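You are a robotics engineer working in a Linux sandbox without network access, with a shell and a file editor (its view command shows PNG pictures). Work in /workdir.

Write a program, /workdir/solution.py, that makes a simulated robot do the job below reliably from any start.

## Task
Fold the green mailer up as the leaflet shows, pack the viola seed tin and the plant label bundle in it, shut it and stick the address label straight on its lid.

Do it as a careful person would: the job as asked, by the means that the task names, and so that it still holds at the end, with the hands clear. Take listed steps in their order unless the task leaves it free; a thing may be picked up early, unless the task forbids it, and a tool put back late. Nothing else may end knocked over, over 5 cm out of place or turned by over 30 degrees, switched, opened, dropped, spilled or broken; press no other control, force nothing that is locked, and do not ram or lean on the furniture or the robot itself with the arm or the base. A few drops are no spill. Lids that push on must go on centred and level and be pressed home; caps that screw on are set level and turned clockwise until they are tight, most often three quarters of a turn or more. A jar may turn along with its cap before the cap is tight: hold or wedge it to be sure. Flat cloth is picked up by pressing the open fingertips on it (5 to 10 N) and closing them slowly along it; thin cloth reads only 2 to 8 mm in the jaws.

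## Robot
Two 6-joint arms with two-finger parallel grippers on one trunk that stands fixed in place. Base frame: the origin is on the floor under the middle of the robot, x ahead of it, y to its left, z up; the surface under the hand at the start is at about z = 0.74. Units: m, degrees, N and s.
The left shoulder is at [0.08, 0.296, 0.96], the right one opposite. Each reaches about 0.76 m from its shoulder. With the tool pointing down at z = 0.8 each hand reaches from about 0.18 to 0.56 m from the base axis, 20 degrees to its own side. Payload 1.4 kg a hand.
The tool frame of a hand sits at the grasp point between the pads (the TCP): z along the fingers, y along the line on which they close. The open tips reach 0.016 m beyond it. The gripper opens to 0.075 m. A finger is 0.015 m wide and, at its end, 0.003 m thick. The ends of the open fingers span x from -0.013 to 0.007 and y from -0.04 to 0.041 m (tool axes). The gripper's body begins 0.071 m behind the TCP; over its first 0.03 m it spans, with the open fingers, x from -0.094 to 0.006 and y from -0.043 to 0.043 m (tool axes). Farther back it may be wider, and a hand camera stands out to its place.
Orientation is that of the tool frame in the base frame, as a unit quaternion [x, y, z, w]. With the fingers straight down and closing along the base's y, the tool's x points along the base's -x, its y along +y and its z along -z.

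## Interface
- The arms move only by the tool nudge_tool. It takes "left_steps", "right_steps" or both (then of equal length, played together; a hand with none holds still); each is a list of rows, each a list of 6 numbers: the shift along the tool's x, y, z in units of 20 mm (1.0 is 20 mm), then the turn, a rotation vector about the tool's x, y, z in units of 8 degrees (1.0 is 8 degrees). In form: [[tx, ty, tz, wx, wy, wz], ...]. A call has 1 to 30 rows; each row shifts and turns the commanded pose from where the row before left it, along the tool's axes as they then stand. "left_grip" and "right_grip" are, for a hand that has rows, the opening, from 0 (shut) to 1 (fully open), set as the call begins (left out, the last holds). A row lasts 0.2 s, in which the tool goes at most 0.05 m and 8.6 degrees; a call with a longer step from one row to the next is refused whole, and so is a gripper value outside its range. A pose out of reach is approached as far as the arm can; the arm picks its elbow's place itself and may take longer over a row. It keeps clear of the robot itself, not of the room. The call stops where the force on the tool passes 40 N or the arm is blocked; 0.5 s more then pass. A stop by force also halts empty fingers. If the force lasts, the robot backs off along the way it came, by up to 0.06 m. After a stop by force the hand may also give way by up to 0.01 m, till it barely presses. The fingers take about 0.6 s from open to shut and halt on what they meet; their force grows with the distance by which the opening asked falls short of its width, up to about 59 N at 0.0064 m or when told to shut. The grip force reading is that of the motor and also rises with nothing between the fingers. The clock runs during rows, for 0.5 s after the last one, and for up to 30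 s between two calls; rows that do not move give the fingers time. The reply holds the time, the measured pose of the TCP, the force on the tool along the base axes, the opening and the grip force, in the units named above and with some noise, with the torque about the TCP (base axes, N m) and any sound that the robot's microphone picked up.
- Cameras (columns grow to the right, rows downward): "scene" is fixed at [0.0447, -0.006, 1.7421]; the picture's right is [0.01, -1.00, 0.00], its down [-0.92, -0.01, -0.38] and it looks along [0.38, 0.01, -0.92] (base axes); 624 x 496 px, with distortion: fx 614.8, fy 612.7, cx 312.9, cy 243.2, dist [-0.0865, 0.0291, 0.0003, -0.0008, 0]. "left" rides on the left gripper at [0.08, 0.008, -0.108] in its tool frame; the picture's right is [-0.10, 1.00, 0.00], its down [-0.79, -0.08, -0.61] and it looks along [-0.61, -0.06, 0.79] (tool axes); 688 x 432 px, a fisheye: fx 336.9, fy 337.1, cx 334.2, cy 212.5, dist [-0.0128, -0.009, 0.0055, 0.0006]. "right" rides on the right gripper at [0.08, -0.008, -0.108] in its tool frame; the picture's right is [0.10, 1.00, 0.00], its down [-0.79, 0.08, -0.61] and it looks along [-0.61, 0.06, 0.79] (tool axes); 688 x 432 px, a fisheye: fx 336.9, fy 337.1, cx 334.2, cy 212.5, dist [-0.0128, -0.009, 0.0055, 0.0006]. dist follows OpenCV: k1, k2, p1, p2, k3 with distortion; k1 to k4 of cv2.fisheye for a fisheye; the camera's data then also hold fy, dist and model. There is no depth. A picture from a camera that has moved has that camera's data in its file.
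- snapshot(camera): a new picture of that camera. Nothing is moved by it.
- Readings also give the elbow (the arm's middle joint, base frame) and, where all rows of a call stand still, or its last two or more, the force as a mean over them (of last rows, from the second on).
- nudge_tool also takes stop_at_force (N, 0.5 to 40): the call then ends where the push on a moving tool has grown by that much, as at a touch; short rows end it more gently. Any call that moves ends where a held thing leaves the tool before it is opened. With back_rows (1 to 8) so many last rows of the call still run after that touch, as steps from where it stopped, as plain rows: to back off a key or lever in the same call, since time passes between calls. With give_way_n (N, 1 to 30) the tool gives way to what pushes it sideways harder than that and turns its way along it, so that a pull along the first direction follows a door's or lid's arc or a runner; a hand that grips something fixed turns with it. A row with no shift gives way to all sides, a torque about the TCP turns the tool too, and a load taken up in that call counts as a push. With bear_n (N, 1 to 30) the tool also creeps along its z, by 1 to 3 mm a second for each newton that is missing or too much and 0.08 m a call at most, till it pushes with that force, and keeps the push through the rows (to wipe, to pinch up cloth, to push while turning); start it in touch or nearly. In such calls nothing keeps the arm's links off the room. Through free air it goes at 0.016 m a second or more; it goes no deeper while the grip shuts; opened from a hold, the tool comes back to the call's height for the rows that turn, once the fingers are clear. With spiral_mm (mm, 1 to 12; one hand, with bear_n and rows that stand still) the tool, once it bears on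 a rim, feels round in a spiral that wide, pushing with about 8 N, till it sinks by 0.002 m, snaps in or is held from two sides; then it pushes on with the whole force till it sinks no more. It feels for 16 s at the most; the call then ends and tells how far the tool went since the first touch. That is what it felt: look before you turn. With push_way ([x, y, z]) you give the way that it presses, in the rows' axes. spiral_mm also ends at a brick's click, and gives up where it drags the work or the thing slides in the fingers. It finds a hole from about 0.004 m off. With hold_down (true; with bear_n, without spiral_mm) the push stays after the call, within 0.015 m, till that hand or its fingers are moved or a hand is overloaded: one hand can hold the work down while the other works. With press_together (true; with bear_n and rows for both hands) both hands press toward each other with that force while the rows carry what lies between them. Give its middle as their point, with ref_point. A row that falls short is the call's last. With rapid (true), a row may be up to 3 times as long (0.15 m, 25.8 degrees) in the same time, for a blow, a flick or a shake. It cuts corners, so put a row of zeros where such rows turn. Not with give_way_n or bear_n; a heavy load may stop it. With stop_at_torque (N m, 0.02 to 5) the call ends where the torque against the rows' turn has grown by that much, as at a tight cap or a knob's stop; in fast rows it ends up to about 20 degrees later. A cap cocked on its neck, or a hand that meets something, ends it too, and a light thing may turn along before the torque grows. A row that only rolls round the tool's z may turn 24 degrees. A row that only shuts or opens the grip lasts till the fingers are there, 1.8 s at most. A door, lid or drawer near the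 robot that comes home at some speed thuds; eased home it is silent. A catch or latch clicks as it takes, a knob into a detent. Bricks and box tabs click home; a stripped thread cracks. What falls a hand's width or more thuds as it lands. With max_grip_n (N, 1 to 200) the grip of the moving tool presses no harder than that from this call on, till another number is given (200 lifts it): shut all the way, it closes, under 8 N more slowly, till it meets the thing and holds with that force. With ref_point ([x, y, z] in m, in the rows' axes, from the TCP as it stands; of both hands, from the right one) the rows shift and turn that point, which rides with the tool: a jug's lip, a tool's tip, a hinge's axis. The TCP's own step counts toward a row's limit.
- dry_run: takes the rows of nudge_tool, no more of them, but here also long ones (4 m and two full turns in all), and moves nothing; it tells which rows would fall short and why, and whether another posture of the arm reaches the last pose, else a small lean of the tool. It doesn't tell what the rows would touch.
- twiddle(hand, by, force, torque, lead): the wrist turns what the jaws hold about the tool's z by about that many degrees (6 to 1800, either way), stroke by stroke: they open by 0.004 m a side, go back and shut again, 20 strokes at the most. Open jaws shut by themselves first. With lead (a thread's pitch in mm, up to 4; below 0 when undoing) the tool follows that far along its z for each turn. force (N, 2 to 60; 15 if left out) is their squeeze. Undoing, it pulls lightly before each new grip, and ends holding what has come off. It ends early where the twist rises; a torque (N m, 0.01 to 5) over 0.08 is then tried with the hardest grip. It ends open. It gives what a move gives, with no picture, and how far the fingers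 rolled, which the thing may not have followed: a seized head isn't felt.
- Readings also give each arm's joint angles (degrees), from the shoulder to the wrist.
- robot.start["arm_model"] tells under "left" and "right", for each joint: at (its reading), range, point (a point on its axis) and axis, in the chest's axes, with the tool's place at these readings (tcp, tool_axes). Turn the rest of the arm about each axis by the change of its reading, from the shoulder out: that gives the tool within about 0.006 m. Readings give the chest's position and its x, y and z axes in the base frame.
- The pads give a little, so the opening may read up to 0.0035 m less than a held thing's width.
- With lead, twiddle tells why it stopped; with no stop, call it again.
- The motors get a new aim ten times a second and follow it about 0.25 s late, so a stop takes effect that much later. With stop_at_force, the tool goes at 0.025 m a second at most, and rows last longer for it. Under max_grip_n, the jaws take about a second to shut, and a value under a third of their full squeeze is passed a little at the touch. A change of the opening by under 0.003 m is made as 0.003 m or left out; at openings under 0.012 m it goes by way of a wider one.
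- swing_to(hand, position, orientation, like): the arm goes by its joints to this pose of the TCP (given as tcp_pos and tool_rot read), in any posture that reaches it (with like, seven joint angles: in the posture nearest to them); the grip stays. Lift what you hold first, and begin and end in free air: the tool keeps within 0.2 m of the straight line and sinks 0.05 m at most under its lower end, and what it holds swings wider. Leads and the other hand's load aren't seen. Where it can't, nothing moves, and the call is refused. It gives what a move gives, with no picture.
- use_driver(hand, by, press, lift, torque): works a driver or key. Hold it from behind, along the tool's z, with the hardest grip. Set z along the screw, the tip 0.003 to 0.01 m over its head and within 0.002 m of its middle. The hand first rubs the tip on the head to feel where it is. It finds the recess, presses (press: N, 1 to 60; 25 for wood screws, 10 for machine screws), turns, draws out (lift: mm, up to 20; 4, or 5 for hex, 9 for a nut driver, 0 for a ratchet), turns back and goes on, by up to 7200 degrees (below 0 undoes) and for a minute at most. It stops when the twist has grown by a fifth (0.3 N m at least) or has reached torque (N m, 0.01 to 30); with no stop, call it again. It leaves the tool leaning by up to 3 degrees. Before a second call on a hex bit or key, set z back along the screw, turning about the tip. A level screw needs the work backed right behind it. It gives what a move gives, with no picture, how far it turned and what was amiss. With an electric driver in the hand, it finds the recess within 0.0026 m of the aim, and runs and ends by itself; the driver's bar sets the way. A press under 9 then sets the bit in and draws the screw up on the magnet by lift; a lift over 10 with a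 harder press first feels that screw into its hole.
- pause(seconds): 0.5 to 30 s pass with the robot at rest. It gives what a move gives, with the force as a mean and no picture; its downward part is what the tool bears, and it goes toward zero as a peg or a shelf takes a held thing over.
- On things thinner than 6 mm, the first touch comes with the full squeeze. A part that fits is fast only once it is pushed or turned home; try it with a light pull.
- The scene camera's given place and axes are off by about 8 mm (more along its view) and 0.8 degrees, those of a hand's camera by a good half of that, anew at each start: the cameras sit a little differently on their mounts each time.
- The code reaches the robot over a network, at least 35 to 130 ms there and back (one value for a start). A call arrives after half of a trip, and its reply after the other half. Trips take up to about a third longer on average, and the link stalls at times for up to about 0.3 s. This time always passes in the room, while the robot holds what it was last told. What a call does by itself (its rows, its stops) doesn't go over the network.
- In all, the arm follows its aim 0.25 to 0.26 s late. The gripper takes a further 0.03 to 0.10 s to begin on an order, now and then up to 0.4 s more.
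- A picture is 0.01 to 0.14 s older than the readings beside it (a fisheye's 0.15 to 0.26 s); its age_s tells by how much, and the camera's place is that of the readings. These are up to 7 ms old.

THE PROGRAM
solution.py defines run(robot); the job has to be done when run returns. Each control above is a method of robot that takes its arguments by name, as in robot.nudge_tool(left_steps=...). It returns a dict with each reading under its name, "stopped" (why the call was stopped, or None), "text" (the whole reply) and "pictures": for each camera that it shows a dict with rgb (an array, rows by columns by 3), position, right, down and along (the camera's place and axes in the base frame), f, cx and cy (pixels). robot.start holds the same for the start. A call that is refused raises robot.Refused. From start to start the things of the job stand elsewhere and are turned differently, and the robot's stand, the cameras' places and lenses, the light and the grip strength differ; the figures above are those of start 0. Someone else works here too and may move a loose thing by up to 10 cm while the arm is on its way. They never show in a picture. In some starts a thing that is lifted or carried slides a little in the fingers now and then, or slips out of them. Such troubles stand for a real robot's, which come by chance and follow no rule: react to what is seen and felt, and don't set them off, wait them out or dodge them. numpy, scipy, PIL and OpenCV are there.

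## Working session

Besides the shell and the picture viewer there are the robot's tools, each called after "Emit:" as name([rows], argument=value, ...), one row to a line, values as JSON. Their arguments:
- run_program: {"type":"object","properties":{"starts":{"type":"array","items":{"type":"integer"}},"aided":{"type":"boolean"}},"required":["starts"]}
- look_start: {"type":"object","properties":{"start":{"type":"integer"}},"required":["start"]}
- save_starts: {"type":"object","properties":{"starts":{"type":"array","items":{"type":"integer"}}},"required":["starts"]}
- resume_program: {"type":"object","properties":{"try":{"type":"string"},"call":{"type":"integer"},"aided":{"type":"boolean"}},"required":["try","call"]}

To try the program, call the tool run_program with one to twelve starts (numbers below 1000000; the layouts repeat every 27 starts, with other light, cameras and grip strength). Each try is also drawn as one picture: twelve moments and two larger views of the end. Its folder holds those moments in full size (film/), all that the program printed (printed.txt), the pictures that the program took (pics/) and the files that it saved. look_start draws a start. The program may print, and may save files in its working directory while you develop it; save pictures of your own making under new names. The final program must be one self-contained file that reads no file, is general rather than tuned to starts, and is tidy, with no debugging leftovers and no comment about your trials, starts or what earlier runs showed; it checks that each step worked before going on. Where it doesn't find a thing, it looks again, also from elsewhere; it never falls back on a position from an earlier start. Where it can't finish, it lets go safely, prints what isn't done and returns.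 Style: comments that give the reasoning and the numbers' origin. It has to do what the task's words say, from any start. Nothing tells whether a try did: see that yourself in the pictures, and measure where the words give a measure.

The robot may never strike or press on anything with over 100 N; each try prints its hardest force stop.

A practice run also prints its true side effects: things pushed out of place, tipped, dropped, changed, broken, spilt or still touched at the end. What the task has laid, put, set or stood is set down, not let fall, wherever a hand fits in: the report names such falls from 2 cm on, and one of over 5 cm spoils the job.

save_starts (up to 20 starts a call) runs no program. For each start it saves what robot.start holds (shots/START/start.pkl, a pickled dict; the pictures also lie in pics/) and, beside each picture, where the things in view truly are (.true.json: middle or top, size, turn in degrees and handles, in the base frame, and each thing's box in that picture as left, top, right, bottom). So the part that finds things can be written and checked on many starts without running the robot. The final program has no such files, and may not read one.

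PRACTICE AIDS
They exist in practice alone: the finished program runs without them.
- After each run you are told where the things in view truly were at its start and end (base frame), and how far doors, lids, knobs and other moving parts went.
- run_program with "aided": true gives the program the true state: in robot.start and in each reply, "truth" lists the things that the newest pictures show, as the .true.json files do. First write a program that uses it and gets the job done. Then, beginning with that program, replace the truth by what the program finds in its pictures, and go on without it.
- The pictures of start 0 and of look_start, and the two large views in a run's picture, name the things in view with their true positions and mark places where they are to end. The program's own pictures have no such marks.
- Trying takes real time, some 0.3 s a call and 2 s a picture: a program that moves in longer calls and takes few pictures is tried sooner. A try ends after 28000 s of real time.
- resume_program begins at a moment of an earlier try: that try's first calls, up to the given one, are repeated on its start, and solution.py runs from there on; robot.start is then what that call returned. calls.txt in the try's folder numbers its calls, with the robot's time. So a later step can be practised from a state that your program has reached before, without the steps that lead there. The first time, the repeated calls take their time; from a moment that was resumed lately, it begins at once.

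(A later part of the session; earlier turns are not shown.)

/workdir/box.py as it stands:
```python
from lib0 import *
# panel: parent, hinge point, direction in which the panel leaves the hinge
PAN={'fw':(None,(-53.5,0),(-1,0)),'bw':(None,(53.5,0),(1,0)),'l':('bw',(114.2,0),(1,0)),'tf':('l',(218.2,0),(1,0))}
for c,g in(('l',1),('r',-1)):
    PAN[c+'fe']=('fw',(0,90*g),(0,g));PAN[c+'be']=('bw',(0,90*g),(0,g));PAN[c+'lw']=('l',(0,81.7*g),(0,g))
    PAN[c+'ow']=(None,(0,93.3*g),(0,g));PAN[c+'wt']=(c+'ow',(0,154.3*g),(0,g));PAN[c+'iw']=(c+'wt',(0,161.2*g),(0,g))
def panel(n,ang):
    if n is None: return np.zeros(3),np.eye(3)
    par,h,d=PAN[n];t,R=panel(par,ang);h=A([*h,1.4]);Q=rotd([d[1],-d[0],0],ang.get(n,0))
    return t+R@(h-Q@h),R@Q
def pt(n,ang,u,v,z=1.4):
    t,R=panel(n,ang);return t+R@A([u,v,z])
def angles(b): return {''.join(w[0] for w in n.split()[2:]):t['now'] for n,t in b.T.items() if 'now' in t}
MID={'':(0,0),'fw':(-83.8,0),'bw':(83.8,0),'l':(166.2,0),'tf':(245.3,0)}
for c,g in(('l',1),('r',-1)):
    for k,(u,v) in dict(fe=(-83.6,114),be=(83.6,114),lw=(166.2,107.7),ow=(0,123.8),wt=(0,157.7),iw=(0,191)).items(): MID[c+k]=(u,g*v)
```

```bash
cd /workdir && cat src/7_fold.py
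```

```text
# ---------------------------------------------------------------------------- folding

PAD = vec(5, OPEN / 2, 16)  # the front corner of the outer finger's pad, with the jaws open
READY = To(vec(-20, 195, 120), leaning(10, -25))  # beside the mailer, with all of it in view
OVERLOOK = To(vec(-15, 180, 190), leaning(0, -25, -90))  # from there the front wall is not seen edge-on
SIDE_HOLD = To(vec(-15, 89.5, 30), leaning(40, 0))  # leaning well clear of the upright lid


def finger(offset):
    """The end of the finger that stands this far out along the closing line."""
    return vec(-3, offset, 16)


def jaws_on(panel, u, v, approach, flip=1, **angles):
    """Jaws on a panel's point, coming from a given direction."""
    return spot(panel, u, v, **angles), pointing(-unit(approach), -flip * facing(panel, **angles))


def flap_in_line(parent, approach, **angles):
    """The angle at which a side flap of that panel points along the approach."""
    return np.degrees(np.arctan2(approach @ facing(parent, **angles), approach[1]))


class Holder(Surveyor):
    """Holding the mailer still, and shifting it."""

    def stand_by(self, arms, place):
        """Near the chest, or when much turned, the mailer's own frame would be a poor guide."""
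        x, y, yaw = self.mailer.pose
        frame = flat_frame(max(x, 350), y, np.clip(yaw, -15, 15))
        self.move({arm: [place._replace(push=0)] for arm in arms}, frame=frame, stride=35)
        for arm in arms:
            if norm(self.at(arm, frame=frame) - place.point) > 6:  # the count of the command has gone astray
                self.settle(arm)
                self.go(arm, place, frame=frame)

    def ready(self, *arms):
        self.stand_by(arms, READY)

    def side_views(self, *arms):
        """Pictures from above the side walls; the hands end ready."""
        self.ready(*arms)
        self.stand_by(arms, OVERLOOK)
        pictures = [self.picture(arm.name) for arm in arms]
        self.ready(*arms)
        return pictures

    def pin(self, arm, u, v, turn, force, gap=41, via=()):
        """Press the card on the table with both fingertips; one alone would let it swivel."""
        if arm.push.any():
            self.unpin(arm)
        self.go(arm, *via, To(vec(u, v, 28), turn), gap=gap, stride=30)
        self.go(arm, To(vec(u, v, 11)), To(vec(u, v, 3), rows=3), To(push=-force * Z, rows=5))
        self.look()
        self.check(norm(self.at(arm)[:2] - (u, v)) < 20, 'the mailer was not under the hand')

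    def unpin(self, arm, *then):
        self.go(arm, To(push=0), To(self.aimed_at(arm) + 24 * Z), *then)

    def hold_floor(self, arm, u=8, v=33, turn=leaning(34, -6), gap=41):
        """In over the side, between the ears, leaning away from the upright lid."""
        self.pin(arm, u, v, turn, 13, gap, via=[To(vec(-30, 150, 100), turn), To(vec(u - 28, v, 90))])

    def leave_floor(self, arm):
        self.unpin(arm, To(vec(-20, 45, 90)), To(vec(-25, 150, 105)))
        self.ready(arm)

    def grip_side(self, arm):
        """Pinch a finished side wall, which is 9 mm thick."""
        self.go(arm, To(SIDE_HOLD.point + vec(-40, 0, 70), SIDE_HOLD.turn), gap=36, stride=30)
        self.go(arm, To(SIDE_HOLD.point + vec(-10, 0, 30)), SIDE_HOLD, stride=12, still=1)
        self.pinch(arm, 40, between=(6, 13))

    def hold_side(self, arm):
        self.grip_side(arm)
        self.go(arm, To(push=-14 * Z))
        self.look()

    def leave_side(self, arm):
        point = self.at(arm)
        self.go(arm, To(point + 3 * Z, push=0, rows=3))
        self.go(arm, To(rows=2), To(vec(point[0] - 30, point[1], 95)), gap=30)
        self.ready(arm)

    def slide(self, arm, pose):
        """Move the tray by a side wall."""
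        self.stand_by([self.other(arm)], READY._replace(point=READY.point + norm(pose[:2] - self.mailer.pose[:2]) * Y))
        self.grip_side(arm)
        point, turn = arm.local(arm.true_pose(arm.q), self.mailer.frame, TIP)
        self.mailer = Mailer(pose, self.mailer.angles)
        self.go(arm, To(point + 2 * Z, turn), stride=15, still=1)
        self.leave_side(arm)
        self.ready(self.other(arm))
        self.look()

    def drag(self, grip, lean, pose):
        """Slide the blank under a fingertip on each side. It trails, so the hands go a little farther."""
        (origin, axes), goal = self.mailer.frame, flat_frame(*pose)
        ends = {arm: arm.mirror @ axes.T @ (goal[0] + goal[1] @ arm.mirror @ grip - origin) for arm in self.arms}
        rows = 4 + int(max(norm(end - grip) for end in ends.values()) / 12)
        turn = leaning(lean, -20, -80)
        self.move({arm: [To(grip + vec(0, 30, 80), turn), To(grip + 30 * Z)] for arm in ends}, gap=0, stride=35)
        self.move({arm: [To(grip + 11 * Z), To(grip + 3 * Z, rows=2), To(push=-6 * Z)] for arm in ends})
        self.move({arm: [To(push=3.5 * unit(end - grip) - 6 * Z),
                         To(end + 7 * unit(end - grip) + 3 * Z, arm.mirror @ axes.T @ goal[1] @ arm.mirror @ turn, rows=rows),
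                         To(rows=2), To(end + 3 * Z, push=-4 * Z), To(push=0), To(end + 40 * Z)] for arm, end in ends.items()})
        self.mailer = Mailer(pose, self.mailer.angles)
        self.ready(*self.arms)
        self.look()

    def ways_to_shift(self):
        """Each is a method and its arguments, to which the new pose is to be added."""
        if self.mailer.angles['lid'] > 80:
            return [(Holder.drag, vec(0, 62, 61), lean) for lean in (0, 18)]
        finished = [(Holder.slide, arm) for arm in self.arms if arm.own('outer') in self.locked]
        back = self.mailer.angles['back']
        grips = [(vec(0, 135, 0), lean) for lean in (0, 18) if lean or back < 60]
        grips += [(vec(82, 112, 0), lean) for lean in (0, 18) if back < 8]
        return finished or [(Holder.drag, *grip) for grip in grips]


class Folder(Holder):
    """The folds. Card springs back to about 0.6 of the farthest it was held for 15 s, so each
    crease is taken far past its place and held there."""

    def prise(self, arm, panel, u, edge, lean, shares, farthest, thrust, lift):
        """Card that lies flat cannot be pinched. Pushed against its cut edge, a pad has friction
        enough to lift it and set a first fold. shares say how the creases split that fold."""
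        helper = self.other(arm)
        bearing = helper.push[2] * Z
        self.go(arm, To(vec(u, edge + 30, 90)), To(vec(u, edge + 10, 30), leaning(lean, -14, 15)), tip=PAD, gap=OPEN, stride=30)
        self.go(arm, To(vec(u, edge + 4, 7)), To(vec(u, edge + 4, -1), push=-2 * Z, rows=3), tip=PAD, still=1)
        self.expect(arm, **{name: 0.45 * share * farthest for name, share in shares.items()})
        # The fingertip may stick on the table short of the edge; too hard a push makes it jump over.
        for force in (3, 5, 7, 9):
            self.move({arm: [To(vec(u, edge - 3, -1), push=vec(0, -force, -2.5), rows=3)],
                       helper: [To(push=bearing - force / 3 * Y, rows=3)]}, tip=PAD, still=1)
            if self.at(arm, PAD)[1] < edge - 1 - 0.45 * force:  # the arm bends 0.45 mm a newton unread
                break
        self.mark(f'edge{force}')
        self.move({arm: [To(push=vec(0, -thrust, -2), rows=3)], helper: [To(push=bearing - thrust / 2 * Y, rows=3)]}, tip=PAD)
        # From 30 degrees on friction matters less and less, and the thrust fades.
        slopes = np.arange(0, farthest + 1, 7)
        thrusts = thrust * np.interp(slopes, (35, 80), (1, 0.3))
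        self.move({arm: [To(spot(panel, u, edge, 0, **{name: share * a for name, share in shares.items()}) - 3 * Z,
                            push=about(X, a) @ vec(0, -t, lift), rows=1) for a, t in zip(slopes, thrusts)],
                   helper: [To(push=bearing - t * np.cos(np.radians(a)) / 2 * Y, rows=1) for a, t in zip(slopes, thrusts)]},
                  tip=PAD)
        self.mark('prised')
        self.move({arm: [To(self.at(arm, PAD) + vec(0, 20, 12), push=0), To(vec(u, edge + 25, 85))],
                   helper: [To(push=bearing, rows=2)]}, tip=PAD)
        self.look()

    def edge_height(self, arm, panel, u, edge):
        return spot(panel, u, edge, 0, **self.angles(arm))[2]

    def prise_up(self, arm, panel, u, edge, *how):
        """Until a finger fits under the edge."""
        for shift in (0, -6, 6, 0):
            if self.edge_height(arm, panel, u, edge) < 14:
                self.prise(arm, panel, u + shift, edge, *how)
        self.check(self.edge_height(arm, panel, u, edge) >= 14, f'the {arm.own(panel)} flap would not lift')

    def grip_flap(self, arm, grip, edge, squeeze, gap=24):
        """Bring the lower finger in under the edge of a prised flap, then pinch it."""
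        lower = TIP - gap / 2 * np.sign(grip.turn[2, 1]) * Y
        under = vec(edge[0], edge[1] + 3, max(edge[2] - 12, 7))
        end = grip.point + grip.turn @ (lower - TIP)
        self.go(arm, To(under + vec(0, 22, 45), grip.turn), To(under + vec(0, 10, 5)), tip=lower, gap=gap)
        self.go(arm, To(under), To(np.r_[end[:2], max(end[2], 6)]), tip=lower, stride=8, still=1)
        self.pinch(arm, squeeze, grip._replace(rows=3))

    def grip_raised(self, arm, grip, squeeze, gap, away, middle):
        """Along the fingers onto a flap that stands clear of the table. It need not lie in line
        with them: the jaws pass on both sides of its middle and bend it into line as they shut."""
        _, closing, fingers = grip.turn.T
        astride = grip.point + closing * (closing @ (middle - grip.point))
        self.go(arm, To(astride - away * fingers, grip.turn), gap=gap)
        self.go(arm, To(astride), stride=11, still=1)
        self.pinch(arm, squeeze, grip._replace(rows=3))

    def let_go(self, arm, gap, away):
        point, turn = arm.local(arm.aim, self.mailer.frame, TIP)
        self.go(arm, To(rows=2), To(point - away * turn[:, 2]), gap=gap)

    # ------------------------------------------------------------------------ back and front walls

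    @staticmethod
    def on_wing(wall, push=None, slant=-0.1, lid=-3):
        """Jaws on the lid's wing, whose crease turns as the wall rises so that the wrist need not."""
        angles, approach = dict(back=wall, lid=lid), unit(vec(slant, 0.8, 0.6))
        return To(*jaws_on('wing', 170, 102, approach, wing=flap_in_line('lid', approach, **angles), **angles), push)

    def grip_wing(self, arm, squeeze=22):
        now = self.angles(arm)
        self.grip_raised(arm, self.on_wing(now['back'], slant=0, lid=now['lid']), squeeze, 41, 75, spot('wing', 175, 118, **now))
        return now['back']

    def lift_back_wall(self, arm):
        """By the lid's wing, which is a long lever: 3.3 N there yields the wall's crease."""
        helper, wall = self.other(arm), self.angles(arm)['back']
        if wall > 35:
            return
        if wall < 8 and self.edge_height(arm, 'wing', 178, 133.7) < 14:
            self.pin(helper, 150, 40, leaning(15, -25, -90), 18, gap=30, via=[To(vec(60, 100, 90))])
            self.prise_up(arm, 'wing', 178, 133.7, 15, dict(wing=1), 77, 13, 4)
        self.pin(helper, 5, 45, leaning(22, -8, -90), 17, gap=0)
        if wall < 8:
            self.grip_flap(arm, self.on_wing(0, lid=0), spot('wing', 175, 133.7, 0, **self.angles(arm)), 22)
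        else:
            self.grip_wing(arm)
        self.expect(arm, back=48, wing=12)
        self.go(arm, *[self.on_wing(a, min(3.3, a / 4) * facing('back', back=a)) for a in np.linspace(wall, 98, 14)[1:]],
                stride=10)
        self.hold_still(arm, 8)
        self.go(arm, *[self.on_wing(a, (a - 56) / 13 * facing('back', back=a)) for a in np.linspace(98, 56, 6)])
        self.let_go(arm, 45, 60)
        self.unpin(helper, To(vec(-10, 120, 80)))
        self.ready(*self.arms)
        self.confirm(arm, back=30)

    def overfold_back_wall(self, arm):
        """The lid comes down over the floor, so the helper holds its own side flap. The push goes
        downward as soon as it can, which keeps the blank from turning."""
        def pressing(wall, share=1.0):
            across = 3.3 * facing('back', back=wall)
            down = -3.5 / max(0.58, abs(np.cos(np.radians(wall)))) * Z
            return self.on_wing(wall, share * (across + np.clip((wall - 95) / 25, 0, 1) * (down - across)), slant=0)

        helper = self.other(arm)
        self.pin(helper, 10, 140, leaning(12, -30), 17, gap=0)
        wall = self.grip_wing(arm)
        self.expect(arm, back=88, lid=4, wing=-4, back_ear=-15, back_ear_r=-15)
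        self.go(arm, *[pressing(a, min(1, (a - wall) / 40)) for a in np.linspace(wall, 166, 17)[1:]], stride=10, still=1)
        self.hold_still(arm, 20)
        self.go(arm, *[pressing(a, (a - 98) / 68) for a in np.linspace(166, 98, 10)])
        self.let_go(arm, 45, 60)
        self.unpin(helper)
        self.ready(*self.arms)
        self.confirm(arm, back=78)

    @staticmethod
    def on_ear(wall, flip=1, slant=0.0):
        approach = unit(vec(slant, 0.8, 0.6))
        return To(*jaws_on('front_ear', -88, 108, approach, flip, front=wall,
                           front_ear=flap_in_line('front', approach, front=wall)))

    def grip_ear(self, arm, *how):
        now = self.angles(arm)
        self.grip_raised(arm, self.on_ear(now['front'], *how), 50, 38, 55, spot('front_ear', -88, 122, **now))
        return now['front']

    def lift_front_wall(self, arm):
        """By its ear. The wrist's roll ends at 104 degrees."""
        wall = self.angles(arm)['front']
        if wall < 15:
            self.grip_flap(arm, self.on_ear(0), spot('front_ear', -85, 138, 0, **self.angles(arm)), 50)
        else:
            self.grip_ear(arm)
        self.expect(arm, front=50, front_ear=25)
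        self.go(arm, *[self.on_ear(a, slant=max(0, a - 80) / 200) for a in np.linspace(wall, 104, 14)[1:]], stride=10, still=1)
        self.hold_still(arm, 0.5)
        self.go(arm, *[self.on_ear(a) for a in np.linspace(90, 56, 5)])
        self.let_go(arm, 34, 55)
        self.confirm(arm, front=35)

    def fold_front_wall(self, arm):
        """Once it is lifted, the same hold with the hand half a turn back takes the wall as far as it goes."""
        helper = self.other(arm)
        if self.angles(arm)['front'] < 15 and self.edge_height(arm, 'front_ear', -78, 138) < 14:
            self.pin(helper, -76, 108, leaning(16, -20, -90), 14, gap=26)  # in line with the thrust
            self.prise_up(arm, 'front_ear', -78, 138, 10, dict(front_ear=1), 77, 10, 2.5)
            self.unpin(helper)
        self.hold_floor(helper, 18, 40, leaning(27, 0), OPEN)
        if self.angles(arm)['front'] < 35:
            self.lift_front_wall(arm)
        wall = self.grip_ear(arm, -1, -0.15)
        self.expect(arm, front=85, front_ear=0)
        self.go(arm, *[self.on_ear(a, -1, -0.15) for a in np.linspace(wall, 160, 14)[1:]], stride=10, still=1)
        self.hold_still(arm, 20)
        self.go(arm, *[self.on_ear(a, -1, -0.15) for a in np.linspace(160, 97, 8)[1:]])
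        self.let_go(arm, 45, 60)
        self.ready(arm)
        self.leave_floor(helper)
        self.confirm(arm, *self.side_views(*self.arms), front=72)

    # ------------------------------------------------------------------------ ears

    def fold_ear(self, arm, wall):
        """Sweep the ear round with the shut fingertips until it nearly lies on its wall."""
        ear, lean = wall + '_ear', min(self.angles(arm)[wall], 82)  # the first touch pushes the wall out
        # At the back, the lean keeps the hand's body from getting behind the lid's wing.
        u, turn, farthest, force = (78.5, leaning(38, -35, 25), 168, 2.5) if wall == 'back' else (-78.5, leaning(0, -22), 152, 2)

        def behind(angle, share=0.0, radius=34, off=5):
            angles = {wall: lean, ear: angle}
            return To(spot(ear, u, EAR_V + radius, -off, **angles), turn, share * force * facing(ear, **angles))

        first = min(-15, self.angles(arm)[ear])  # the wall's overfold has bent it back
        outside = behind(first, 0, 75, 12)
        self.go(arm, To(outside.point + 50 * Z, turn), outside, behind(first, 0, 34, 12), gap=0)
        self.expect(arm, **{wall: 72, ear: 95})
        self.go(arm, *[behind(a, 1) for a in np.linspace(10, farthest, 15)], still=1)
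        self.mark(ear)
        self.wait(15)
        clear = behind(80, 0, 34, 25)
        self.go(arm, *[behind(a, (a - 90) / 75) for a in np.linspace(farthest, 90, 5)], clear,
                To(clear.point + vec(-20 * (u > 0), 30, 50)))
        self.confirm(arm, *self.side_views(arm), **{ear: 78})

    def fold_ears(self, arm):
        self.hold_floor(self.other(arm))
        for wall in ('front', 'back'):
            if self.angles(arm)[wall + '_ear'] < 78:
                self.fold_ear(arm, wall)
        self.leave_floor(self.other(arm))

    # ------------------------------------------------------------------------ side walls

    def seat_front_wall(self, arm):
        """A folded crease stays anywhere within some 20 degrees, and the ears' sweep pushed it out."""
        def outside(wall, force=0):
            return To(spot('front', -98.5, 62, -5, front=wall), leaning(15, -20), force * X)

        start = outside(min(75, self.angles(arm)['front']) - 25)
        self.expect(arm, front=86)
        self.go(arm, To(start.point + vec(0, 30, 60), start.turn), start, outside(80, 1), outside(95, 2), gap=0, still=1)
        self.mark('seat')
        self.go(arm, To(start.point + 10 * X, push=0), To(start.point + vec(0, 40, 60)), READY)

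    def seat_back_wall(self, arm):
        """By the wing, and a little short of upright, which keeps the wing out of the side flap's way."""
        now = self.angles(arm)
        self.grip_wing(arm, 50)
        if now['wing'] > 8:
            self.expect(arm, wing=-4)
            self.go(arm, *[self.on_wing(now['back'], 0, slant, now['lid']) for slant in (0.25, 0.5, 0.65)], stride=6, still=1)
            self.hold_still(arm, 8)
        self.expect(arm, back=83)
        self.go(arm, self.on_wing(91, facing('back', back=91), 0.1, 4), stride=6, still=2)
        self.mark('seat')
        self.go(arm, self.on_wing(83, 0, 0.1, 5), stride=6)
        self.let_go(arm, 30, 70)
        self.ready(arm)

    def push_lid_back(self, arm):
        """Once a side wall holds the back wall, a push on the wing bends both it and the lid backward."""
        now = self.angles(arm)

        def before(share, force, off=4):
            angles = dict(back=88, lid=now['lid'] - share * (now['lid'] + 22), wing=now['wing'] - share * (now['wing'] + 25))
            return To(spot('wing', 170, 107, THICKNESS + off, **angles), leaning(28, -22), -force * facing('wing', **angles))

        start = before(0, 0, 20)
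        self.go(arm, To(start.point + vec(-15, 25, 55), start.turn), start, gap=0)
        self.expect(arm, lid=-2, wing=-6)
        self.go(arm, *[before(share, 5 * share) for share in np.linspace(0.2, 1, 5)], still=1)
        self.mark('lid')
        self.wait(8)
        # Outward first: a finger that has slid off the wing's end would pull it forward again.
        self.go(arm, before(0.8, 0), To(before(0.8, 0).point + vec(0, 50, 15)), To(vec(20, 165, 130)), READY)

    def make_way(self, arm):
        """The ears only lie level, under the side wall's fold, while their walls are near upright.
        And the side flap, which reaches to u = 50, has to rise in front of the wing."""
        for _ in range(3 * (self.angles(arm)['outer'] < 70)):
            now, fixed = self.angles(arm), self.other(arm).own('outer') in self.locked
            in_the_way = spot('wing', 173, 133.7, **now)[0] < 54
            needs = [(self.seat_front_wall, now['front'] < 84 and not fixed),
                     (self.seat_back_wall, (now['back'] < 80 or in_the_way) and not fixed),
                     (self.push_lid_back, in_the_way and fixed)]
            if not any(needed for _, needed in needs):
                return
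            for remedy, needed in needs:
                if needed:
                    remedy(arm)
            self.look()

    def raise_side(self, arm):
        """Curl the rim up, pinch it and stand the whole flap up, which folds the outer wall's foot."""
        def on_rim(outer, curl, force=0):
            angles = dict(outer=outer, top=curl / 2, inner=curl / 2)
            point, turn = jaws_on('inner', 0, 200, folded('inner', angles)[1][:, 1], **angles)
            return To(point, turn @ about(Y, -22), force * facing('outer', **angles))

        # The two creases at the wall's top are half as stiff as its foot's, so they take most of it.
        self.prise_up(arm, 'inner', -6, RIM_V, 22, dict(outer=0.16, top=0.42, inner=0.42), 84, 8, 2.2)
        now = self.angles(arm)
        if self.edge_height(arm, 'inner', 0, RIM_V) > 42:
            outer, curl = now['outer'], min(now['top'] + now['inner'], 110 - now['outer'])
            grip = on_rim(outer, curl)._replace(point=spot('inner', 0, 200, **now))
            self.grip_raised(arm, grip, 30, 38, 50, spot('inner', 0, 210, **now))
        else:
            outer, curl, grip = 0, 36, on_rim(0, 36)
            self.go(arm, To(vec(-8, 245, 70), grip.turn), To(vec(-8, 245, 30)), To(vec(-8, 235, 9)), To(vec(0, 203, 9), rows=3),
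                    tip=TIP - 19 * np.sign(grip.turn[2, 1]) * Y, gap=38)
            self.go(arm, grip._replace(rows=3), still=1)
            self.pinch(arm, 30)
        self.expect(arm, outer=38, top=10, inner=8, wing=now['wing'])
        self.go(arm, *[on_rim(outer + t * (88 - outer), np.interp(t, [0, 0.57, 1], [curl, 0.4 * curl, 6]), 2)
                       for t in np.linspace(0, 1, 12)[1:]], still=1)
        self.hold_still(arm, 0.5)
        self.go(arm, *[on_rim(a, 12) for a in (75, 62, 52)])
        self.let_go(arm, 50, 50)
        self.confirm(arm, outer=30)

    def roll_side(self, arm):
        """The inner finger pushes the flap upright and bends it over; then the jaws straddle the wall,
        slide down it and squeeze it double, and a push down clicks the tabs into the floor."""
        def behind(outer, curl, force=3):
            angles = dict(outer=outer, top=curl - 15, inner=15)
            return To(spot('inner', 0, INNER_V + 18, -3, **angles), leaning(31, -28), force * facing('inner', **angles))

        now = self.angles(arm)
        curl = np.clip(now['top'] + now['inner'] - 10, 17, 90)
        start = behind(min(50, now['outer'] + 4), curl)
        self.go(arm, To(start.point + vec(0, 45, 50), start.turn), To(start.point + vec(0, 30, -5)),
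                To(start.point + vec(0, 5, -3)), tip=finger(-26.5), gap=49.5)
        self.expect(arm, outer=90, top=82, inner=98)
        self.go(arm, *[behind(a, curl + 3) for a in (55, 70, 85, 92)], *[behind(92, a, 5.5) for a in np.linspace(curl, 105, 6)[1:]],
                tip=finger(-26.5), still=1)
        self.mark('arc')
        self.go(arm, To(vec(0, 94, 48), leaning(31, -20), vec(0, -1, -3), 3), tip=finger(18), gap=36, still=1)
        self.go(arm, To(vec(0, 95, 24), leaning(31, -6), vec(0, -1, -2), 4), To(vec(0, 95, 17), leaning(31, 0), 0, 2),
                tip=finger(18), still=1)
        self.mark('down')
        for squeeze in (12, 12, 18):
            self.go(arm, To(vec(0, 90, 15), rows=3), gap=0, still=5)
            self.mark('squeezed')
            # A hard squeeze locks the layers by friction. Jaws that have jammed do not take a new limit.
            self.go(arm, gap=0, squeeze=squeeze, still=2)
            for force in (10, 16, 22):
                if arm.squeeze < 25 and self.sounds.count('click') < 2:
                    self.go(arm, To(vec(0, 90, 14), push=-force * Z, rows=2), still=1)
                    self.mark(force)
            if self.sounds.count('click') >= 2:
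                break
            self.go(arm, To(push=0))
            self.go(arm, To(rows=2), To(vec(0, 90, 18)), gap=12.5)
        self.leave_side(arm)

    def press_side(self, arm):
        """Tabs that have caught but not clicked go home under a push on the wall's inner top edge."""
        top = vec(-8, 87.5, 63)
        self.go(arm, To(top + vec(-15, 30, 50), leaning(20, -5, -90)), To(top + 12 * Z), gap=0)
        self.go(arm, To(top, rows=3))
        for force in (12, 20):
            self.go(arm, To(push=-force * Z, rows=4), still=1)
            self.mark(f'press{force}')
        self.unpin(arm, To(top + vec(-20, 60, 50)))
        self.ready(arm)

    def lock_side(self, arm):
        def standing():
            now = self.angles(arm)
            return now['outer'] > 80 and now['top'] + now['inner'] > 160

        self.sounds = ''
        if not standing():
            self.roll_side(arm)
        if self.sounds.count('click') < 2:
            self.confirm(arm, *self.side_views(arm))
            self.check(standing(), f'the {arm.name} wall sprang open again')
            self.press_side(arm)
            self.check('click' in self.sounds, f'the tabs of the {arm.name} wall did not click')
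        self.lock(arm, outer=90, top=82, inner=98, front_ear=90, back_ear=90)

    def fold_side(self, arm):
        helper = self.other(arm)
        if self.angles(arm)['outer'] < 22 and min(self.angles(arm)[ear] for ear in ('front_ear', 'back_ear')) < 65:
            self.fold_ears(arm)
        if helper.own('outer') in self.locked:
            self.hold_side(helper)
        else:
            self.hold_floor(helper)
        if self.angles(arm)['outer'] < 30:
            self.make_way(arm)
            self.raise_side(arm)
        self.make_way(arm)
        if helper.own('outer') not in self.locked:  # on the floor it would be in the way
            self.pin(helper, 0, 130, leaning(32, -12), 12, via=[To(vec(-25, 40, 90)), To(vec(-25, 130, 90))])
            self.make_way(arm)  # its wrist may have brushed the lid
        self.lock_side(arm)
        if helper.own('outer') in self.locked:
            self.leave_side(helper)
        else:
            self.unpin(helper)
            self.ready(helper)
        self.look()
```

```bash
cd /workdir && ls runs/121_start323 runs/121_start323/film | head -80; sed -n 505,525p runs/121_start323/calls.txt | cut -c1-220; cat rs.sh; cat harness.py | head -150
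```

```text
runs/121_start323:
calls.txt
film
film.png
log.txt
logs.pkl
looks.pkl
pics
printed.txt
s1.ck
s10.ck
s11.ck
s12.ck
s13.ck
s14.ck
s2.ck
s3.ck
s4.ck
s5.ck
s6.ck
s7.ck
s8.ck
s9.ck
solution.py

runs/121_start323/film:
00_0s.png
01_657s.png
02_818s.png
03_926s.png
04_1055s.png
05_1146s.png
06_1225s.png
07_1252s.png
08_1276s.png
09_1295s.png
10_1314s.png
11_1347s.png
505 929.5 s nudge_tool
506 931.9 s nudge_tool
507 934.5 s nudge_tool
508 934.5 s snapshot
509 935.7 s nudge_tool
510 935.8 s snapshot
511 935.9 s snapshot
512 939.2 s nudge_tool
513 943.4 s nudge_tool
514 943.4 s snapshot
515 959.0 s pause
516 963.0 s nudge_tool
517 964.1 s nudge_tool
518 966.1 s nudge_tool
519 968.1 s nudge_tool
520 968.1 s snapshot
521 968.2 s snapshot
522 968.3 s snapshot
523 971.0 s nudge_tool
524 971.7 s nudge_tool
525 973.1 s nudge_tool
# rs.sh run step until [troubles]: set up solution.py for a resume and print the call number
cat > /workdir/solution.py <<F
import sys;sys.path.insert(0,'/workdir')
from harness import *
def run(robot): full(robot,('$1','s$2'),until=$3,troubles=${4:-2})
F
grep -h "^== s$2 " /workdir/runs/$1*/log.txt
"dev harness: logging, checkpoints, truth"
import sys,os,pickle,time,traceback,numpy as np
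sys.path.insert(0,'/workdir')
import main
from main import *
np.set_printoptions(suppress=True,linewidth=200,precision=1)
SHORT={'fw':'front','bw':'back','l':'lid','tf':'tuck'}
for c,s in(('l',''),('r','_r')):
    for k,v in dict(fe='front_ear',be='back_ear',lw='wing',ow='outer',wt='top',iw='inner').items(): SHORT[c+k]=v+s
LONG={v:k for k,v in SHORT.items()}
import box
MID={SHORT.get(k,'floor'):v for k,v in box.MID.items()}
def brief(an,low=2.5): return ' '.join(f'{LONG[k]}={v:.0f}' for k,v in an.items() if abs(v)>=low)
class Spy:
    def __init__(s,robot):
        s.robot=robot;s.start=robot.start;s.Refused=robot.Refused;s.n=0;s.T={};s.age={};s.f=open('log.txt','w');s.logs=[];s.upd(robot.start);s.clock=0;s.looks=[]
    def say(s,*a): print(*a,file=s.f,flush=True)
    def upd(s,r):
        for t in r.get('truth',[]): s.T[t['name']]=t;s.age[t['name']]=s.n
    def __getattr__(s,name):
        def f(**k):
            try: r=getattr(s.robot,name)(**k)
            except s.robot.Refused as e: s.n+=1;s.say('  ! refused',s.n,name,str(e)[:150]);raise
            s.n+=1
            if name=='snapshot': s.upd(r)
            s.clock=r.get('clock',s.clock)
            for l in r['text'].split('\n'):
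                if any(w in l for w in('heard','reach','short','stopped','leant','thud')): s.say('  !',s.n,l[:130])
            s.logs.append((name,k,{a:b for a,b in r.items() if a!='pictures'},s.n));return r
        return f
    def mailer(s,prior,age=3):
        "true mailer from the middles of its panels; unseen creases keep the prior"
        an=dict(prior.angles);obs={};known=set()
        for n,t in s.T.items():
            if s.n-s.age[n]<age and n.startswith('green mailer') and 'inside' not in n and 'centre' in t:
                k=SHORT.get(''.join(w[0] for w in n.split()[2:]),'floor');obs[k]=np.array(t['centre'])*1000
                if 'now' in t: an[k]=t['now'];known.add(k)
        if len(obs)<2: return prior,known
        free=[k for k in CREASES if k not in known];a0=np.array([an[k] for k in free],float)
        def res(x):
            a=dict(an,**dict(zip(free,x[3:])));o,R=flat_frame(*x[:3])
            return np.r_[np.concatenate([R@spot(k,*MID[k],**a)+o-p for k,p in obs.items()]),(x[3:]-a0)*0.01]
        x=least_squares(res,np.r_[prior.pose,a0]).x
        return Mailer(x[:3],dict(an,**dict(zip(free,x[3:])))),known
def slim(p):
    "a picture small enough to keep"
    q=Picture.__new__(Picture);q.__dict__.update({k:v for k,v in p.__dict__.items() if k in('focal','middle','fisheye','lens','eye','axes','told','table_colour')})
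    return dict(q.__dict__,raw=cv2.imencode('.png',p.raw)[1],arm=p.arm.name if p.arm else None)
def unslim(d):
    p=Picture(dict(f=d['focal'][0],fy=d['focal'][1],cx=d['middle'][0],cy=d['middle'][1],model='fisheye' if d['fisheye'] else '',dist=d['lens'],position=d['eye']/1000,right=d['axes'][:,0],down=d['axes'][:,1],along=d['axes'][:,2],rgb=cv2.imdecode(d['raw'],1)),d['table_colour'])
    p.raw=cv2.imdecode(d['raw'],1);p.arm=d['arm'];return p
def dev(cls,cheat=True,marks=True):
    class Dev(cls):
        def picture(s,camera,shot=None):
            shot=shot or s.call('snapshot',camera=camera)['pictures'][camera]
            p=super().picture(camera,shot);p.raw=shot['rgb'];return p
        def true(s,age=3):
            s.truth,s.known=s.robot.mailer(getattr(s,'truth',s.mailer),age);return s.truth
        def track(s,pictures,spans,unsure):
            true=s.true(3);prior=s.mailer;t=time.time()
            m=true if cheat else super().track(pictures,spans,unsure)
            s.robot.looks.append(dict(n=s.robot.n,pictures=[slim(p) for p in pictures],spans=spans,prior=(prior.pose,prior.angles),true=(true.pose,true.angles),known=s.known,got=(m.pose,m.angles),locked=set(s.locked)))
            if not hasattr(s,'bias'): s.bias=m.pose-true.pose
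            e=m.pose-true.pose-s.bias;bad=' '.join(f'{LONG[k]}={m.angles[k]:.0f}({true.angles[k]:.0f})' for k in CREASES if k in s.known and k not in s.locked and abs(m.angles[k]-true.angles[k])>6)
            s.robot.say(s.robot.n,'LOOK',np.round(m.pose).astype(int),s.changed(m.angles),*(['POSE',e] if norm(e*[1,1,2])>3.5 else []),*(['ERR',bad] if bad else []),*([f'ex {x:.2f}'] if (x:=explained(m,pictures))<0.85 else []))
            return m
        def true_frame(s,name,z=TABLE_Z):
            t=s.robot.T[name];c=np.array(t['centre'])*1000
            return flat_frame(c[0],c[1],t['yaw']+(0 if t['size'][0]>t['size'][1] else 90),z)
        def tell(s,*names):
            o,ax=s.true().frame
            for n in names:
                t=s.robot.T[n];s.robot.say('     ',n,(np.array(t['centre'])*1000-o)@ax,'yaw',round(t['yaw']-s.truth.pose[2],1),'tilt',t['tilt'],'age',s.robot.n-s.robot.age[n])
        def changed(s,an):
            old=getattr(s,'said',{});new={k:v for k,v in an.items() if abs(v-old.get(k,0))>=2.5};s.said={**old,**new}
            return brief(new,0)
        def mark(s,tag):
            if not marks: return
            s.robot.snapshot(camera='scene');t=s.true(1);b=getattr(s,'bias',np.zeros(3));d=s.mailer.frame[1].T@(t.frame[0]+b*[1,1,0]-s.mailer.frame[0])
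            hands=' '.join(f"{a.name[0].upper()}{np.round(s.at(a)).astype(int)}{np.round(s.at(a)-s.aimed_at(a)).astype(int)}g{a.gap:.1f}" for a in s.arms if s.at(a)[1]<185 or s.at(a)[2]<100)
            s.robot.say(s.robot.n,' ',tag,s.changed({k:t.angles[k] for k in s.known}),'| d',np.round(d[:2]),round(t.pose[2]+b[2]-s.mailer.pose[2]),hands)
    return Dev
def save(job,name):
    d={k:v for k,v in job.__dict__.items() if k!='robot' and not callable(v)}
    pickle.dump((d,job.robot.n),open(f'{name}.ck','wb'));job.robot.say('== checkpoint',name,'call',job.robot.n,'clock',job.robot.clock)
def load(cls,robot,f):
    import glob
    job=cls.__new__(cls);d,n=pickle.load(open(glob.glob(f)[0],'rb'));job.__dict__.update(d);job.robot=robot;robot.n=n
    for a in job.arms: a.read(robot.start)
    job.choice=getattr(job,'choice',0);job.pictures=[p for p in job.pictures if hasattr(p,'edges')]
    return job
def guard(spy,f):
    try: f()
    except Exception: spy.say(traceback.format_exc()[-700:])
    finally: pickle.dump(spy.logs,open('logs.pkl','wb'));pickle.dump(spy.looks,open('looks.pkl','wb'))
LACKS=['card','path','floor']+[a+b for a in 'LR' for b in('j0','j1','j2','j3','j4','j5','chest','room','edge')]
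def lacks(n,i):
    names=['card','floor']+[a+b for a in 'LR' for b in('j0','j1','j2','j3','j4','j5','chest','room','motor','lid','edge')]
    return ' '.join(f'{k}={v:.0f}' for k,v in zip(names,n.lacks[:,i]) if v>=1.5)
class Stop(Exception): pass
def devjob(marks=True,until=None,troubles=99):
    class J(dev(Job,False,marks)):
        def planned(s,n,pose,x):
            if n is None: s.robot.say('   plan ->',pose,*(['for',x] if norm(pose-x) else []))
            elif n.costs(pose[None],x)[0]>4: s.robot.say('   plan',pose.round(),lacks(n,0))
        def attempt(s,title,*a,**k):
            i=len(s.done)
            if until is not None and i>until: raise Stop
            if i: save(s,f's{i}',title)
            return super().attempt(title,*a,**k)
        def report(s,text):
            s.robot.say(s.robot.n,'TROUBLE',text);print(s.robot.n,text);s.ntroubles=getattr(s,'ntroubles',0)+1
            if s.ntroubles>troubles: raise Stop
    return J
def save(job,name,title=''):
    d={k:v for k,v in job.__dict__.items() if k not in('robot','ntroubles') and not callable(v)}
    d['pictures']=d.get('pictures',[])[:1]
    pickle.dump((d,job.robot.n),open(f'{name}.ck','wb'));job.robot.say('==',name,title,'call',job.robot.n,'clock',job.robot.clock,'MB',__import__('resource').getrusage(0).ru_maxrss//1024)
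def guard(spy,f):
    try: f()
    except Stop: pass
    except Exception: spy.say(traceback.format_exc()[-700:]);print('CRASH')
    finally: pickle.dump(spy.logs,open('logs.pkl','wb'));pickle.dump(spy.looks,open('looks.pkl','wb'))
def full(robot,ck=None,**k):
    spy=Spy(robot);J=devjob(**k)
    def f():
        j=load(J,spy,f'/workdir/runs/{ck[0]}*/{ck[1]}.ck') if ck else J(spy)
        j.finish()
    guard(spy,f)
```

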